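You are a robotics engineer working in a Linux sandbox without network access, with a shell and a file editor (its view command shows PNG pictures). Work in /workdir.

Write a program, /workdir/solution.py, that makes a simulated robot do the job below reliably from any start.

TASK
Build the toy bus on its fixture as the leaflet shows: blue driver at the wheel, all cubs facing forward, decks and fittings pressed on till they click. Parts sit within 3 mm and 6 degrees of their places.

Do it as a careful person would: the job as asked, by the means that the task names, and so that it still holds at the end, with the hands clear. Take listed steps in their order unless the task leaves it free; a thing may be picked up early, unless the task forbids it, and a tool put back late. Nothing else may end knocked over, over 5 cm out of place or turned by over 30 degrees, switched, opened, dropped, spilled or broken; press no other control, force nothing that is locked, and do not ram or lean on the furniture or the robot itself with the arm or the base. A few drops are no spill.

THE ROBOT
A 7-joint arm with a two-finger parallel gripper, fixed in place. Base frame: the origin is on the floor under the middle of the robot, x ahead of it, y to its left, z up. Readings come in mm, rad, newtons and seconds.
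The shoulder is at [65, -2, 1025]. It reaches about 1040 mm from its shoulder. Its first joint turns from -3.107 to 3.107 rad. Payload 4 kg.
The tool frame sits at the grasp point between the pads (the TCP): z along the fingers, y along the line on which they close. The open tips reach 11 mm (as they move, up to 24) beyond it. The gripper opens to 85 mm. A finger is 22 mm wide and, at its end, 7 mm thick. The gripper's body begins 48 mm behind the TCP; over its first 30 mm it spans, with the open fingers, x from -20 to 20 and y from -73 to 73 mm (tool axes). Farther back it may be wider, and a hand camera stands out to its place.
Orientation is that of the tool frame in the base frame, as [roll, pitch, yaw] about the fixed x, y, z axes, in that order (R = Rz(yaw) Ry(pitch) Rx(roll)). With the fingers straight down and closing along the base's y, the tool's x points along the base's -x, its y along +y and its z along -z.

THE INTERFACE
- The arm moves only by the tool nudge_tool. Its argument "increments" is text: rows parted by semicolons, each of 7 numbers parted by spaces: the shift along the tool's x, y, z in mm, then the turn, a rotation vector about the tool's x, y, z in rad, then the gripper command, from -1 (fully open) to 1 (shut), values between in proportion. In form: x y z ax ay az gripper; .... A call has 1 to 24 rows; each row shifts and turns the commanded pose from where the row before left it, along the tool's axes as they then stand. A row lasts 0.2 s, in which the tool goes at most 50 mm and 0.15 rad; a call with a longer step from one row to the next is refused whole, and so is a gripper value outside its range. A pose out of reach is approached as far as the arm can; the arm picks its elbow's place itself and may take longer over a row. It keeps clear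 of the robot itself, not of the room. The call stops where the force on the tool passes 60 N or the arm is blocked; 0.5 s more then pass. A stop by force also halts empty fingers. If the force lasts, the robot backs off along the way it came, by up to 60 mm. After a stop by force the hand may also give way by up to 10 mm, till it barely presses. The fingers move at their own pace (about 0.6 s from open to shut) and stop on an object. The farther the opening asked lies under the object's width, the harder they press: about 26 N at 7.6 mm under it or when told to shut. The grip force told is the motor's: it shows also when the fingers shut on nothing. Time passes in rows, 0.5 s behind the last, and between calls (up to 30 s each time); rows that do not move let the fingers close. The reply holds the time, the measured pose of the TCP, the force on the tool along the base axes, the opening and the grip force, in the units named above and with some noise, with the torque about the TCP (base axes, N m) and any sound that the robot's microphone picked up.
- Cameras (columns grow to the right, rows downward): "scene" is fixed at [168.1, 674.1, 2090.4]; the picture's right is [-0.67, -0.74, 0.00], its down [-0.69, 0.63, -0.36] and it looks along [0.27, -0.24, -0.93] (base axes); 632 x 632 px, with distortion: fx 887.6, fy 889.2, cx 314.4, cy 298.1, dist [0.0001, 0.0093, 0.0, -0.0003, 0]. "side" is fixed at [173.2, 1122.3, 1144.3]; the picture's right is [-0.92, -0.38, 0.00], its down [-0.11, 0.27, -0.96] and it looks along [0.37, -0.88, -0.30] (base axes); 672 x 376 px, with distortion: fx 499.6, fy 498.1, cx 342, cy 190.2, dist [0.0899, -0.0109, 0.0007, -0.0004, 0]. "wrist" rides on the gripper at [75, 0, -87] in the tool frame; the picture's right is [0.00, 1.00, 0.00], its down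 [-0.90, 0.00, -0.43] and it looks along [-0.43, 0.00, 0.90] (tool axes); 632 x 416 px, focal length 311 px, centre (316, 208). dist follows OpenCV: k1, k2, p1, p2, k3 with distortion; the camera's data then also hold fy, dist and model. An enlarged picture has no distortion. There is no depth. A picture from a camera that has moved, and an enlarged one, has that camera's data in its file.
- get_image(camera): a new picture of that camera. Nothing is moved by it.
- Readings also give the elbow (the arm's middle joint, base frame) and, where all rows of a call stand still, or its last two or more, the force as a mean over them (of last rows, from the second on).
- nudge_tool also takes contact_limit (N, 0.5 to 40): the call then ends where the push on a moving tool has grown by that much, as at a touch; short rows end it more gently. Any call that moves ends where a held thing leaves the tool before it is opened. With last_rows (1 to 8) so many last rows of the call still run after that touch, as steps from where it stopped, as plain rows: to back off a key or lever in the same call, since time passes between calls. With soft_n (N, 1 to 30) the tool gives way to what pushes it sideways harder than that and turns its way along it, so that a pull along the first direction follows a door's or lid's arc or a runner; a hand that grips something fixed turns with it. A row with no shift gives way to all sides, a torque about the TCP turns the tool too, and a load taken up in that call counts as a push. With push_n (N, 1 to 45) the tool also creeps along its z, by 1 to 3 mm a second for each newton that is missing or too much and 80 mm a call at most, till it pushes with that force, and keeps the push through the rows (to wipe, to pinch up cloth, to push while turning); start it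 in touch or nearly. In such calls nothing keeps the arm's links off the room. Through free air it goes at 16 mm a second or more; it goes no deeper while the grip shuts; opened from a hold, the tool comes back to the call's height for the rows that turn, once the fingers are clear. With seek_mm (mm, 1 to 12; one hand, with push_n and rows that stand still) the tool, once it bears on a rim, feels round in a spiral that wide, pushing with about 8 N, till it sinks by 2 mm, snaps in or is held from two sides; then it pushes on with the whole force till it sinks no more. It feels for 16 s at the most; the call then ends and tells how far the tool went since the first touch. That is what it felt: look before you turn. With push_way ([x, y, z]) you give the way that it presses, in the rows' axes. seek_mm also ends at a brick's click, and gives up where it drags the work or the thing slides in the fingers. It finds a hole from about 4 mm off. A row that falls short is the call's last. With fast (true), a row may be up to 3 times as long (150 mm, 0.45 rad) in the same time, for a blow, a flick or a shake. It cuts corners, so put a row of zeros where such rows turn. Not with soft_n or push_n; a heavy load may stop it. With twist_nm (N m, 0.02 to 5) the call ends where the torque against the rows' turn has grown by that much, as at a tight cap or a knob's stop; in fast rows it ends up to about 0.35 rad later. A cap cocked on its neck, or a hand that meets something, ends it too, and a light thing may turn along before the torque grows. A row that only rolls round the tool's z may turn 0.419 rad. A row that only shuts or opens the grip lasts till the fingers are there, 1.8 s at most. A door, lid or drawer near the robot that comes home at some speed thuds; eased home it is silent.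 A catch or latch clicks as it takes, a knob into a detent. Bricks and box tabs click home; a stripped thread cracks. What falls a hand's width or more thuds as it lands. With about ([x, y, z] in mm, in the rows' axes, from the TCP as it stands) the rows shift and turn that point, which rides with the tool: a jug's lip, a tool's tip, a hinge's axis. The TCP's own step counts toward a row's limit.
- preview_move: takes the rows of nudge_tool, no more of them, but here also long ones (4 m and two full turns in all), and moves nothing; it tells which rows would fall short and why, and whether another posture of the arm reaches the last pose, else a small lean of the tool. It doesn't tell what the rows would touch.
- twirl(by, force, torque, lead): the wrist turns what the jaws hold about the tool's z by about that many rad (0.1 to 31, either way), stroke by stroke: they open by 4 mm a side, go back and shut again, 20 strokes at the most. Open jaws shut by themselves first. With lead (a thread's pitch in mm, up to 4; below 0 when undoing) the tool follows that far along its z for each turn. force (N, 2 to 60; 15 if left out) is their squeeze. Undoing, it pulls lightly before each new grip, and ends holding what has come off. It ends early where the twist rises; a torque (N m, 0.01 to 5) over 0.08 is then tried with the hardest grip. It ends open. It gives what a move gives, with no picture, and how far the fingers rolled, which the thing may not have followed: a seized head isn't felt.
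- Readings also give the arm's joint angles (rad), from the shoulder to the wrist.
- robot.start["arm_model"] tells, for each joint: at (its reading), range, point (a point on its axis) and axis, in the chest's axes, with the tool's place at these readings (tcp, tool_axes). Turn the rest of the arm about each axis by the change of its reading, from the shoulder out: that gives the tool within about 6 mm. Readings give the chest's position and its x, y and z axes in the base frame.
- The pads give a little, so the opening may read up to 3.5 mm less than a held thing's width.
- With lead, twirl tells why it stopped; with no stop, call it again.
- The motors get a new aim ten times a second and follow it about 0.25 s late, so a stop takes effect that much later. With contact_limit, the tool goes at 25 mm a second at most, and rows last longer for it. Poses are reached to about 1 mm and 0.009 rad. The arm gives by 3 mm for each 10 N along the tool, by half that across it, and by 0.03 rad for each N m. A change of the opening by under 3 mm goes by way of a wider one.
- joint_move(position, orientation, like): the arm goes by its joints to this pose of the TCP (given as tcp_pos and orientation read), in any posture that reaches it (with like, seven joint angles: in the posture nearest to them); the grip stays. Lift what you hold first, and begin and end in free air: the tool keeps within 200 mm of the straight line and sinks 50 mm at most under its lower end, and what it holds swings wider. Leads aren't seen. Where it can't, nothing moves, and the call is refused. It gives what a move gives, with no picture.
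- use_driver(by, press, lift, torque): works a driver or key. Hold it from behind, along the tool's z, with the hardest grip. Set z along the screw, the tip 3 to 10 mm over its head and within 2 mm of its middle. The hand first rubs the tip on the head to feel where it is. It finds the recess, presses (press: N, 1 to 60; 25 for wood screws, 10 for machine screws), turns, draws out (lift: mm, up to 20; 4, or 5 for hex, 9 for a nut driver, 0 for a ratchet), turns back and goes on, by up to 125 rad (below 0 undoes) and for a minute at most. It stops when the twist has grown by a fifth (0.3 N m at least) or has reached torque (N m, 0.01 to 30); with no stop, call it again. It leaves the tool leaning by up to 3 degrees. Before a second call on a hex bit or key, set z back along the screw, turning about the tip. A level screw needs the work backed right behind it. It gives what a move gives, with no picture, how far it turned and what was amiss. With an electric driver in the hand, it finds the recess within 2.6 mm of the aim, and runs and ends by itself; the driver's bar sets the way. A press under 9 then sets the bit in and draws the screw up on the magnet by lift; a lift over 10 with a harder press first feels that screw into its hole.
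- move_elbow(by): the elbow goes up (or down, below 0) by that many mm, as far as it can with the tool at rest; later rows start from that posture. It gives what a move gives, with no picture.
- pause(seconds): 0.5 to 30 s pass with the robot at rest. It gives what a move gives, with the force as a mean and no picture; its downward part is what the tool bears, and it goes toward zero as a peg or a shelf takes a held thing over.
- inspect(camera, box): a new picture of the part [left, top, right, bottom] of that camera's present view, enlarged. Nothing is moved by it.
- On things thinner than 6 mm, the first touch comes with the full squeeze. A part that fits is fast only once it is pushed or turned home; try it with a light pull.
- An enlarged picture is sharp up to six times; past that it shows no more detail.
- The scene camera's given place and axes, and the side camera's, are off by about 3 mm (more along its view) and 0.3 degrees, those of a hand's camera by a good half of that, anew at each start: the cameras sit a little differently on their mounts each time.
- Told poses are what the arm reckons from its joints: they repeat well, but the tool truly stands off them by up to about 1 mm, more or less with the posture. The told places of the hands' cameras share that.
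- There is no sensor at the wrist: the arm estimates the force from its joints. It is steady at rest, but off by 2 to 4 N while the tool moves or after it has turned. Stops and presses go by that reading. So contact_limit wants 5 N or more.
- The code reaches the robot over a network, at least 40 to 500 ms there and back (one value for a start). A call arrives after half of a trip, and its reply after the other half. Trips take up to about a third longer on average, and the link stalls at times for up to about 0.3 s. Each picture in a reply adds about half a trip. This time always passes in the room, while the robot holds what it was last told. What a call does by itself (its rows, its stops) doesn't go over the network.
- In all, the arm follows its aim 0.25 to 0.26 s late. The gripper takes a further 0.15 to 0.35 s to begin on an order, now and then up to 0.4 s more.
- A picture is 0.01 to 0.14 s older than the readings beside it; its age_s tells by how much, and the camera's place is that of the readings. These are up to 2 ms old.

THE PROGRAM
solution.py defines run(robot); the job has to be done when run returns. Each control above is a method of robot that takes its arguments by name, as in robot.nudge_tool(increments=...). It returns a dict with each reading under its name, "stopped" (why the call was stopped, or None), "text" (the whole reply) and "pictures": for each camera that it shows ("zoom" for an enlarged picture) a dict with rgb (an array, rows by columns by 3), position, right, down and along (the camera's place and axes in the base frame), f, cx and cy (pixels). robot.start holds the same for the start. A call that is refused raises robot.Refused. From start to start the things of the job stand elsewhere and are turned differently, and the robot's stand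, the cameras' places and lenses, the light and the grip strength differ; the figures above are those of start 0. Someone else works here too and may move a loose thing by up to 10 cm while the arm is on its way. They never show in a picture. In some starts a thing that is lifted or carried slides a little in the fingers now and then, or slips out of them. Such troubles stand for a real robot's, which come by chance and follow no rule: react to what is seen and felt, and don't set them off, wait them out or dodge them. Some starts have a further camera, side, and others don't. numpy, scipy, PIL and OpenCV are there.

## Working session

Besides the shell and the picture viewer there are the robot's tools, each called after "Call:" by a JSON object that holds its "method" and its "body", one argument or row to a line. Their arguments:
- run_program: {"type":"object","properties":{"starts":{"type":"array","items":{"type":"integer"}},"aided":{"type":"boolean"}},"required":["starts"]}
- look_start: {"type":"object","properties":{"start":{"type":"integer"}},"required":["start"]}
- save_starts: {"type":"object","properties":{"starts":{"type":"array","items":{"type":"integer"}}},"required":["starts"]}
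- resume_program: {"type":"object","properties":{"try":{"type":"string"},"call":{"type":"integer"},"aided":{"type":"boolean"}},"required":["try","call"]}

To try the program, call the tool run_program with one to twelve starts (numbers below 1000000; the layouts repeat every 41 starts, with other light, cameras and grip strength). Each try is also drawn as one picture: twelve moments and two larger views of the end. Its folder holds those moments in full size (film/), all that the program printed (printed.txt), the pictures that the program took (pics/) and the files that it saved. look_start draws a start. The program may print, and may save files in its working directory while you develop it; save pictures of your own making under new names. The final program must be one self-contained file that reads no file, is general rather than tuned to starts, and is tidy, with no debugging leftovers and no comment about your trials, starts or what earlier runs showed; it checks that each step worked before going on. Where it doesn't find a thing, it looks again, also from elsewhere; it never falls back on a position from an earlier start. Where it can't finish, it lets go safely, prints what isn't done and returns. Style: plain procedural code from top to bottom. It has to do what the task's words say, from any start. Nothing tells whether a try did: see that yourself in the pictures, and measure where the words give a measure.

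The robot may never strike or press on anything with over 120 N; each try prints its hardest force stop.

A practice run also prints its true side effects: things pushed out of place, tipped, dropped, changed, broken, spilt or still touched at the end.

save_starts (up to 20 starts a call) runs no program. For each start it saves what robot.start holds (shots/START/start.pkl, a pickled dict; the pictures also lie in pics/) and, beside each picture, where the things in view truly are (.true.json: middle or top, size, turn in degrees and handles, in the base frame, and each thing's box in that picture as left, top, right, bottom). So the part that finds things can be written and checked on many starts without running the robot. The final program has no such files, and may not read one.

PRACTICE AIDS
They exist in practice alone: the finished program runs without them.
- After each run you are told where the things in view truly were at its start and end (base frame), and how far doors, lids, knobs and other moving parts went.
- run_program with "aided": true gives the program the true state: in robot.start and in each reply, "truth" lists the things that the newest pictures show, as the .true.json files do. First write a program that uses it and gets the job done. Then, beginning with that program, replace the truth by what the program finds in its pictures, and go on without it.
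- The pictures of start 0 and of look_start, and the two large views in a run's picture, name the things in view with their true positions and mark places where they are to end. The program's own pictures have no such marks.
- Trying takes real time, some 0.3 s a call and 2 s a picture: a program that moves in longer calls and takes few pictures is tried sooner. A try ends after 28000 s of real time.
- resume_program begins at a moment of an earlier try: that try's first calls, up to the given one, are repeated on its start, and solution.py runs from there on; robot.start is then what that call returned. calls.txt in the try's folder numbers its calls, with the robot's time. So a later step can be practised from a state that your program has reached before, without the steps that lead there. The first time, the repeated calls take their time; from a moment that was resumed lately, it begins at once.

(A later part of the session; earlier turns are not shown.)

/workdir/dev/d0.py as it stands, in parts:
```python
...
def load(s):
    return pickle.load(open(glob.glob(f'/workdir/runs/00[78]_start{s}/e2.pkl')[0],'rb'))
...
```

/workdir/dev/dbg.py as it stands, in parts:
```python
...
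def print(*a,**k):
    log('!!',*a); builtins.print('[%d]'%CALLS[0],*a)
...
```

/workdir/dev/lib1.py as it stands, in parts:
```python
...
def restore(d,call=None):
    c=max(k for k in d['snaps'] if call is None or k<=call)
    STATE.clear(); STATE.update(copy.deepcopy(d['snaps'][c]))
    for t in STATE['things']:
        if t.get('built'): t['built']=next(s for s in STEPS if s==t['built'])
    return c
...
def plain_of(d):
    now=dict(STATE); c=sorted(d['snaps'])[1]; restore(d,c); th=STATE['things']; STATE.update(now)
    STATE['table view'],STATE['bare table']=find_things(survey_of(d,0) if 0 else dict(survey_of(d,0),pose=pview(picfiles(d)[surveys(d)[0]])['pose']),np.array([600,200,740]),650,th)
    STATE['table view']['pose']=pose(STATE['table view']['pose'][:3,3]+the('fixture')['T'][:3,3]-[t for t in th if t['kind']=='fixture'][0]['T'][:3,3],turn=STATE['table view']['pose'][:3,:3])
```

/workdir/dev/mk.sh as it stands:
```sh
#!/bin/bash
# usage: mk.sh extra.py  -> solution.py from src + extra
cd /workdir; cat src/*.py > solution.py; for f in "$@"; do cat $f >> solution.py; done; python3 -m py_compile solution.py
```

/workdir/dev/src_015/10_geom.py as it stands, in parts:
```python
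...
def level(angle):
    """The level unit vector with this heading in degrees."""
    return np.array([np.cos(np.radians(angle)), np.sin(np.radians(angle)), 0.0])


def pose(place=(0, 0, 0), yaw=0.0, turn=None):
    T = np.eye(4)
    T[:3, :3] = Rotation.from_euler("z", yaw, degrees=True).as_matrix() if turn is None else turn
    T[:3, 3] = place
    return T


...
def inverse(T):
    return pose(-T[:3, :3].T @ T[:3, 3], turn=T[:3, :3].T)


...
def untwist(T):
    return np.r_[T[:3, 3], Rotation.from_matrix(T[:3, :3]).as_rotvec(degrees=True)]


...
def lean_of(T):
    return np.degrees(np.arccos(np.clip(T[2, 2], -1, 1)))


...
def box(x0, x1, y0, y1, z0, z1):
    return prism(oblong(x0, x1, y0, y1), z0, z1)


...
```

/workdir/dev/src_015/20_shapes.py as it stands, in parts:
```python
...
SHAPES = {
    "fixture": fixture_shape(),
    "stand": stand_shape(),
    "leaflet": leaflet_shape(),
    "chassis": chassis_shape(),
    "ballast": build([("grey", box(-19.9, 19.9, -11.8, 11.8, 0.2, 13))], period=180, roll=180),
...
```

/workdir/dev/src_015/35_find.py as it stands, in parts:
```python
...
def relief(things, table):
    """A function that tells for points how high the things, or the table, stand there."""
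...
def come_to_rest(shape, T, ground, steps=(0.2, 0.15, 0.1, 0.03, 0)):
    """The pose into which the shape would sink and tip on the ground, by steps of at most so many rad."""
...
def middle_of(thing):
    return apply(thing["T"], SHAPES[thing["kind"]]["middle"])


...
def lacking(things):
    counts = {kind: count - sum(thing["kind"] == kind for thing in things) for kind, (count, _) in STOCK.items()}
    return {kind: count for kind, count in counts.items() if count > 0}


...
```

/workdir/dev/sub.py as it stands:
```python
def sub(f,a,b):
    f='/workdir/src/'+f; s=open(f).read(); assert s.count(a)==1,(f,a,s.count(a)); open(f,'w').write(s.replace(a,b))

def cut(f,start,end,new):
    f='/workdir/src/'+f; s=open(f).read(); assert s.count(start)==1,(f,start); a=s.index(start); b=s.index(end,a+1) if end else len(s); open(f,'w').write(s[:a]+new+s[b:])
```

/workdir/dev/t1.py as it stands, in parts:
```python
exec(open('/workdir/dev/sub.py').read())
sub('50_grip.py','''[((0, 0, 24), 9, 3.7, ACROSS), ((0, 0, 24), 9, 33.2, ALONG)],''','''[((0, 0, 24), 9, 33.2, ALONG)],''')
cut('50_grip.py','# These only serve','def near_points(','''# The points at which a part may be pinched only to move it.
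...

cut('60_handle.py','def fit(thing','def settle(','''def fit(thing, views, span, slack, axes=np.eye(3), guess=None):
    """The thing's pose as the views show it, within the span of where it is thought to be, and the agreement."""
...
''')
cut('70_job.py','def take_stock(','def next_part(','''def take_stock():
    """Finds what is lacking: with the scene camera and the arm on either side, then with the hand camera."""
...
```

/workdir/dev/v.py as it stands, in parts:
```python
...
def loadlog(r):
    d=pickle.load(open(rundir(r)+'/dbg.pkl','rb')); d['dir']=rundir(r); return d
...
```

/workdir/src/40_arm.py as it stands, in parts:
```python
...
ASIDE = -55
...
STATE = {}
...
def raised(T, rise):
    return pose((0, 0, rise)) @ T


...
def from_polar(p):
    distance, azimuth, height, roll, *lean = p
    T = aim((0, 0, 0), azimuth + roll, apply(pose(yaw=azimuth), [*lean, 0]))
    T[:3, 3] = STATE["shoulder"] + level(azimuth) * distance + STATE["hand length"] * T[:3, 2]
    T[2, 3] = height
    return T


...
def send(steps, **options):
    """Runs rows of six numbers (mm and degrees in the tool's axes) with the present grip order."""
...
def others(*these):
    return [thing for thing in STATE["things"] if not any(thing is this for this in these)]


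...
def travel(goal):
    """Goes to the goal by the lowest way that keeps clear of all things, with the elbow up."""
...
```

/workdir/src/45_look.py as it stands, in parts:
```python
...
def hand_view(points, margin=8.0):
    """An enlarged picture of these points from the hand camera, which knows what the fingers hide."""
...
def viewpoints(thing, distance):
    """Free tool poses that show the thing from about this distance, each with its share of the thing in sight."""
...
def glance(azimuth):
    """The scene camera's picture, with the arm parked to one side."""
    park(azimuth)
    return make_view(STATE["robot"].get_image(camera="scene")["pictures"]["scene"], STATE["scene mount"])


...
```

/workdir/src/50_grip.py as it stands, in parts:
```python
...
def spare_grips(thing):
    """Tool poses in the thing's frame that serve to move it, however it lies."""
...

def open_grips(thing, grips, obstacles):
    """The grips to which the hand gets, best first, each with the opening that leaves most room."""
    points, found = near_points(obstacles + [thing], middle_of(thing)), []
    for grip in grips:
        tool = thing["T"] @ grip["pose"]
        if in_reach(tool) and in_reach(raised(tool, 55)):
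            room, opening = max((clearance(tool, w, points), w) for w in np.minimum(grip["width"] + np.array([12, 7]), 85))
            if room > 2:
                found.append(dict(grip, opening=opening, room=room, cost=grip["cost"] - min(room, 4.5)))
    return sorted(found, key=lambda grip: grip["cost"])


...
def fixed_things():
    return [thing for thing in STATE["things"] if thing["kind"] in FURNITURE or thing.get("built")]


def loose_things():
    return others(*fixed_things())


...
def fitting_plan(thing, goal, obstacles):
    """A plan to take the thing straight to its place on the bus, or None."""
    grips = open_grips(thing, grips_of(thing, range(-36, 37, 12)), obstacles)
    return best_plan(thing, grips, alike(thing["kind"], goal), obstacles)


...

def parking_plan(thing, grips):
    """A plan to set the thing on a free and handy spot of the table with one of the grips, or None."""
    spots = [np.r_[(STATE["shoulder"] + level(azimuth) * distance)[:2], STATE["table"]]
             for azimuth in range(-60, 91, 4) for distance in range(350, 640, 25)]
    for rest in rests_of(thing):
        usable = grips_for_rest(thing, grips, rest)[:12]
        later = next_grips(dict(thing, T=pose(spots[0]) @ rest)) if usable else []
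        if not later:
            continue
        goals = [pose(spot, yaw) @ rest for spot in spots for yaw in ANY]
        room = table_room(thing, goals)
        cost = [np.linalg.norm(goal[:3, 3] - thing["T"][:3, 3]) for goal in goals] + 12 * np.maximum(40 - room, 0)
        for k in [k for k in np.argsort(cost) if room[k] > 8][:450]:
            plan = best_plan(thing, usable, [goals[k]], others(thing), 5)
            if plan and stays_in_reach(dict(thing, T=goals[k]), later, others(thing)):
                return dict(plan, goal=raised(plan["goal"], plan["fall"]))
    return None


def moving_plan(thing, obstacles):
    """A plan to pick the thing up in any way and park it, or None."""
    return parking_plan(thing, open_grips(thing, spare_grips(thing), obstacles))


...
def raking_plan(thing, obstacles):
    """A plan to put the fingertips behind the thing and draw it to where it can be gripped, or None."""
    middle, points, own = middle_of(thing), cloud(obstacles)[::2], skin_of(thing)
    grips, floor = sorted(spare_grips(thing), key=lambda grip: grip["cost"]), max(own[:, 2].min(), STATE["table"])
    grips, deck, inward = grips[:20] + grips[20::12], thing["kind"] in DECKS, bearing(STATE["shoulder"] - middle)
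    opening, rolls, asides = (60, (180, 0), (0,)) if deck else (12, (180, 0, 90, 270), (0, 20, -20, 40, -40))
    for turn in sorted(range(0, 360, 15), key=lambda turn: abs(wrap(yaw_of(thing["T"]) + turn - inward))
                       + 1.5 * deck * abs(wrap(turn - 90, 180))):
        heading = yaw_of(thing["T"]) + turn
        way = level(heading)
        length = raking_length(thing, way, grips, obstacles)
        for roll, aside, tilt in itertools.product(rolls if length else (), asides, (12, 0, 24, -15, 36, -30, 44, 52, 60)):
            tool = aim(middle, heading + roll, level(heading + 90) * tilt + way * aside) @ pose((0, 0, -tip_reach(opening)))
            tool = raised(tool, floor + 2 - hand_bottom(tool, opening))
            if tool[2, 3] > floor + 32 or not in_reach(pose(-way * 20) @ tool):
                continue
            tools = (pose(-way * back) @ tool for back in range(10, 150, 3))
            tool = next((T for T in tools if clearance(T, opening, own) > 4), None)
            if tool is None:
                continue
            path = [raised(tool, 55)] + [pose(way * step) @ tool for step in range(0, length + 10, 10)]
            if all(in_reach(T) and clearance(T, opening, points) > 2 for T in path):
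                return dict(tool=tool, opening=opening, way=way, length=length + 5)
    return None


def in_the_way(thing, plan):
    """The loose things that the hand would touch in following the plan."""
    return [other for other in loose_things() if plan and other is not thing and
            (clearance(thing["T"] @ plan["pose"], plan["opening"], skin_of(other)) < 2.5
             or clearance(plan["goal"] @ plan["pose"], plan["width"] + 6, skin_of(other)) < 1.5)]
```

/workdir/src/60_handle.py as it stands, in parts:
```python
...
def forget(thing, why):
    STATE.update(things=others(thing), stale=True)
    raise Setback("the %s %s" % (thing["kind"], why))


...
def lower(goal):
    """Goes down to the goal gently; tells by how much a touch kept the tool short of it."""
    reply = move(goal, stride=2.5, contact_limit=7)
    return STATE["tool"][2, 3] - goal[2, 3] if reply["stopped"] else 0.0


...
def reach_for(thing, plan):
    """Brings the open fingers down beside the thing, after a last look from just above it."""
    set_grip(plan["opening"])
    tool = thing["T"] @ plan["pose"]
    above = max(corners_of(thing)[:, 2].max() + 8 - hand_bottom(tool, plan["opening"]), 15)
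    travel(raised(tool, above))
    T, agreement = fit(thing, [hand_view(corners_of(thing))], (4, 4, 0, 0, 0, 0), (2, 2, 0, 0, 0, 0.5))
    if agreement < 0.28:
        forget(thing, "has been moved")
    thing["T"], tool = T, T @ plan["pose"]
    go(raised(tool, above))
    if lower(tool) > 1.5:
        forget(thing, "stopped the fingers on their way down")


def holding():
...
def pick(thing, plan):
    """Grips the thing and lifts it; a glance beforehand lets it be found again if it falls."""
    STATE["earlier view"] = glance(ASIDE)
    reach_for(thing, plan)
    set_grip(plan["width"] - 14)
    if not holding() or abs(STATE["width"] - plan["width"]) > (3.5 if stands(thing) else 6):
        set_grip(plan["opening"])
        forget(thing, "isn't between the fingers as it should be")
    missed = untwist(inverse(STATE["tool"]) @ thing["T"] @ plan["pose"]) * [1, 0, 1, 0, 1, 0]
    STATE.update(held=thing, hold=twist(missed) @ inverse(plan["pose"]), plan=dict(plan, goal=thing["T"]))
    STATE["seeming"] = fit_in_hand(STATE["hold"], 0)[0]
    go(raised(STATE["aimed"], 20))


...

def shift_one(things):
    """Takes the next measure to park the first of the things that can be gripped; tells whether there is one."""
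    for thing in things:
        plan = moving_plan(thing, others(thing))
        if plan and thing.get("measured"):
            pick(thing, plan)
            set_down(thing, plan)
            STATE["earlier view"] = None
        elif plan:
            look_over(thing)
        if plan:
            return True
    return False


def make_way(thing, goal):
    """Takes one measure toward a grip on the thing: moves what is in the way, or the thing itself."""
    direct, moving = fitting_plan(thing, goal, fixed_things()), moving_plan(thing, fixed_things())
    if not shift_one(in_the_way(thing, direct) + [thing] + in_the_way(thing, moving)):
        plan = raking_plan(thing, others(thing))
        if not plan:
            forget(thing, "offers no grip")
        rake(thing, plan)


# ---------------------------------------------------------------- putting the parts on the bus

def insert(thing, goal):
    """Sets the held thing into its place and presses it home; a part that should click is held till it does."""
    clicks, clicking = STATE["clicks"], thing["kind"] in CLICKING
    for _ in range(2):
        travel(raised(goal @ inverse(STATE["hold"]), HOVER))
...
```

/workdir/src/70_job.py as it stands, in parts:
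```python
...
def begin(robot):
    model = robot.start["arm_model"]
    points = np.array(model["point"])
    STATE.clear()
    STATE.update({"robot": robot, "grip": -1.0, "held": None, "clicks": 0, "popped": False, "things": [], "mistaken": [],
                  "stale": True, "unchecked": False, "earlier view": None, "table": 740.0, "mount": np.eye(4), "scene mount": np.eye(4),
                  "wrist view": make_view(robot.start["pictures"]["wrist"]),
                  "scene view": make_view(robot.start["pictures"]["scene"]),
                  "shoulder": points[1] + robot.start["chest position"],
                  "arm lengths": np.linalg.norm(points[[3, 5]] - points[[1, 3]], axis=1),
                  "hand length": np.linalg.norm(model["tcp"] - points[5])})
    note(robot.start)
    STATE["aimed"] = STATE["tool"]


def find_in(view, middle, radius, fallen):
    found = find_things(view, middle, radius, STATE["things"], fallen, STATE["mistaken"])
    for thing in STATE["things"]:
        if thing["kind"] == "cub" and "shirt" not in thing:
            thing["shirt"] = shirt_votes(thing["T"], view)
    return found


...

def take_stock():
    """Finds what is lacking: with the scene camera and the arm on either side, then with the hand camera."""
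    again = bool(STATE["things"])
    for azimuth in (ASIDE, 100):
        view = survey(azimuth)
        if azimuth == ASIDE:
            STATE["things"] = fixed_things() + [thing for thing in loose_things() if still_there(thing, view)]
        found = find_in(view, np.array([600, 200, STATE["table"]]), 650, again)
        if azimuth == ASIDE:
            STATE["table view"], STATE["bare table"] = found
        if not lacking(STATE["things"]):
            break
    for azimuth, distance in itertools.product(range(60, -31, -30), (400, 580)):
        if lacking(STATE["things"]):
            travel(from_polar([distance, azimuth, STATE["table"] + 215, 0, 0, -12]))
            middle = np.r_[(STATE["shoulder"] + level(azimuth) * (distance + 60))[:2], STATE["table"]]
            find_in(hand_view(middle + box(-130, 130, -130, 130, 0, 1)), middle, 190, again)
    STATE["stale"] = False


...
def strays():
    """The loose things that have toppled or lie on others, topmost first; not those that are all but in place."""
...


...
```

```bash
cd /workdir && cat > dev/e.py <<'EOF'
exec(open('/workdir/dev/sub.py').read())
sub('50_grip.py','''def open_grips(thing, grips, obstacles):''','''def failures_at(tool):
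    """How often a reach with about this tool pose has gone wrong."""
    return sum(np.abs(untwist(inverse(failed) @ tool)).max() < 9 for failed in STATE["failed reaches"])


def open_grips(thing, grips, obstacles):''')
sub('50_grip.py','''                found.append(dict(grip, opening=opening, room=room, cost=grip["cost"] - min(room, 4.5)))''',
'''                cost = grip["cost"] - min(room, 4.5) + 4 * failures_at(tool)
                found.append(dict(grip, opening=opening, room=room, cost=cost))''')
sub('50_grip.py','''            if tool is None:
''','''            if tool is None or failures_at(tool):
''')
sub('50_grip.py','''def parking_plan(thing, grips):
    """A plan to set the thing on a free and handy spot of the table with one of the grips, or None."""
    spots = [np.r_[(STATE["shoulder"] + level(azimuth) * distance)[:2], STATE["table"]]
             for azimuth in range(-60, 91, 4) for distance in range(350, 640, 25)]
''','''def table_spot(azimuth, distance):
    return np.r_[(STATE["shoulder"] + level(azimuth) * distance)[:2], STATE["table"]]


def parking_plan(thing, grips, shunned=()):
    """A plan to set the thing on a free and handy spot, far from the shunned things, with one of the grips, or None."""
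    spots = [table_spot(azimuth, distance) for azimuth in range(-60, 91, 4) for distance in range(350, 640, 25)]
    spots = [spot for spot in spots if all(np.linalg.norm(spot - middle_of(other)) > 200 for other in shunned)]
''')
sub('50_grip.py','''def moving_plan(thing, obstacles):
    """A plan to pick the thing up in any way and park it, or None."""
    return parking_plan(thing, open_grips(thing, spare_grips(thing), obstacles))''','''def moving_plan(thing, obstacles, shunned=()):
    """A plan to pick the thing up in any way and park it, or None."""
    return parking_plan(thing, open_grips(thing, spare_grips(thing), obstacles), shunned)''')
sub('60_handle.py','''def shift_one(things):''','''def shift_one(things, shunned=()):''')
sub('60_handle.py','''        plan = moving_plan(thing, others(thing))
''','''        plan = moving_plan(thing, others(thing), shunned)
''')
cut('60_handle.py','def make_way(thing, goal):','# -----','''def make_way(thing, goal):
    """Takes one measure toward a grip on the thing: moves what is in the way, the thing itself, or a neighbour."""
    def distance(other):
        return np.linalg.norm(middle_of(other) - middle_of(thing))

    direct, moving = fitting_plan(thing, goal, fixed_things()), moving_plan(thing, fixed_things())
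    if shift_one(in_the_way(thing, direct) + [thing] + in_the_way(thing, moving)):
        return
    plan = raking_plan(thing, others(thing))
    if plan:
        rake(thing, plan)
    elif not shift_one(sorted((other for other in loose_things() if 0 < distance(other) < 170), key=distance), [thing]):
        forget(thing, "offers no grip")


''')
sub('60_handle.py','''    STATE["earlier view"] = glance(ASIDE)
    reach_for(thing, plan)
''','''    STATE["earlier view"] = glance(ASIDE)
    STATE["failed reaches"].append(thing["T"] @ plan["pose"])
    reach_for(thing, plan)
''')
sub('60_handle.py','''    missed = untwist(''','''    STATE["failed reaches"].pop()
    missed = untwist(''')
sub('60_handle.py','''    if lower(tool) > 1.5:
        forget(thing, "stopped the fingers on their way down")
    send(''','''    if lower(tool) > 1.5:
        STATE["failed reaches"].append(tool)
        forget(thing, "stopped the fingers on their way down")
    send(''')
sub('70_job.py','''    STATE.update({"robot": robot, "grip": -1.0, "held": None, "clicks": 0, "popped": False, "things": [], "mistaken": [],
                  "stale": True, "unchecked": False, "earlier view": None, "table": 740.0, "mount": np.eye(4), "scene mount": np.eye(4),
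''','''    STATE.update({"robot": robot, "grip": -1.0, "held": None, "clicks": 0, "popped": False, "things": [],
                  "mistaken": [], "failed reaches": [], "stale": True, "unchecked": False, "earlier view": None,
                  "table": 740.0, "mount": np.eye(4), "scene mount": np.eye(4),
''')
cut('70_job.py','    for azimuth, distance in itertools.product(range(60','    STATE["stale"] = False','''    for tool, middle in lookouts() if lacking(STATE["things"]) else ():
        if lacking(STATE["things"]):
            travel(tool)
            find_in(hand_view(middle + box(-130, 130, -130, 130, 0, 1)), middle, 190, again)
''')
sub('70_job.py','''def take_stock():''','''def lookouts():
    """Tool poses from which the hand camera sees round the bus and over the table, each with the spot it looks at."""
    found = [(tool, thing["T"][:3, 3]) for thing in STATE["things"]
             if thing["kind"] == "fixture" and thing.get("measured") for tool, _ in viewpoints(thing, 190)[::2]]
    for azimuth, distance in itertools.product(range(60, -31, -30), (400, 580)):
        found.append((from_polar([distance, azimuth, STATE["table"] + 215, 0, 0, -12]), table_spot(azimuth, distance + 60)))
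    return found


def take_stock():''')
EOF
python3 dev/e.py && sed -i 's/^    for t in STATE\[.things.\]:$/    STATE.setdefault("failed reaches",[])\n&/' dev/lib1.py && sed -n 1,9p dev/lib1.py && cat > dev/t.py <<'EOF'
exec(open('/workdir/dev/lib1.py').read())
ACT=[]
def look_over(t): t['measured']=True
def pick(t,p): pass
def set_down(t,p):
    ACT.append('move %s->%.0f'%(t['kind'],lean_of(p['goal']))); t['T']=raised(p['goal'],-p['fall'])
def rake(t,p):
    ACT.append('rake %d'%p['length']); t['T']=come_to_rest(SHAPES[t['kind']],pose(p['way']*(p['length']-5))@t['T'],relief(others(t),STATE['table']))
for f in sorted(glob.glob('/workdir/dev/cover?.pkl')):
  for r,st,i,goal in pickle.load(open(f,'rb')):
    d=loadlog(r); restore(d,100); plain_of(d); tv=STATE['table view'],STATE['bare table']
    STATE.clear(); STATE.update(st); STATE['table view'],STATE['bare table']=tv; STATE['failed reaches']=[]
    th=STATE['things'][i]; ACT.clear(); ok=False; t0=time.time()
    try:
        for n in range(12):
            if shift_one(strays()): continue
            if lean_of(th['T'])<8 and fitting_plan(th,goal,others(th)): ok=True; break
            make_way(th,goal)
    except Setback as e: ACT.append(str(e))
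    print(r,th['kind'],ok,ACT,time.time()-t0, len(lookouts()))
EOF
python3 dev/t.py
```

```text
import copy
exec(open('/workdir/dev/v.py').read())
def restore(d,call=None):
    c=max(k for k in d['snaps'] if call is None or k<=call)
    STATE.clear(); STATE.update(copy.deepcopy(d['snaps'][c]))
    STATE.setdefault("failed reaches",[])
    for t in STATE['things']:
        if t.get('built'): t['built']=next(s for s in STEPS if s==t['built'])
    return c
014_start6 flower True ['move pillar->0', 'rake 85', 'move flower->80', 'move flower->0'] 78.56248593330383 12
014_start14 cub False ['move bonnet->0', 'move cub->0', 'move pillar->0', 'move pillar->0', 'the cub offers no grip'] 288.80405020713806 12
014_start16 cub True ['move bonnet->0', 'rake 65', 'move cub->89', 'move cub->0'] 43.618775606155396 12
```

```bash
cd /workdir && dev/mk.sh dev/dbg.py && rm -rf dev/src_015 && cp -r src dev/src_019
```

```text
(no output)
```

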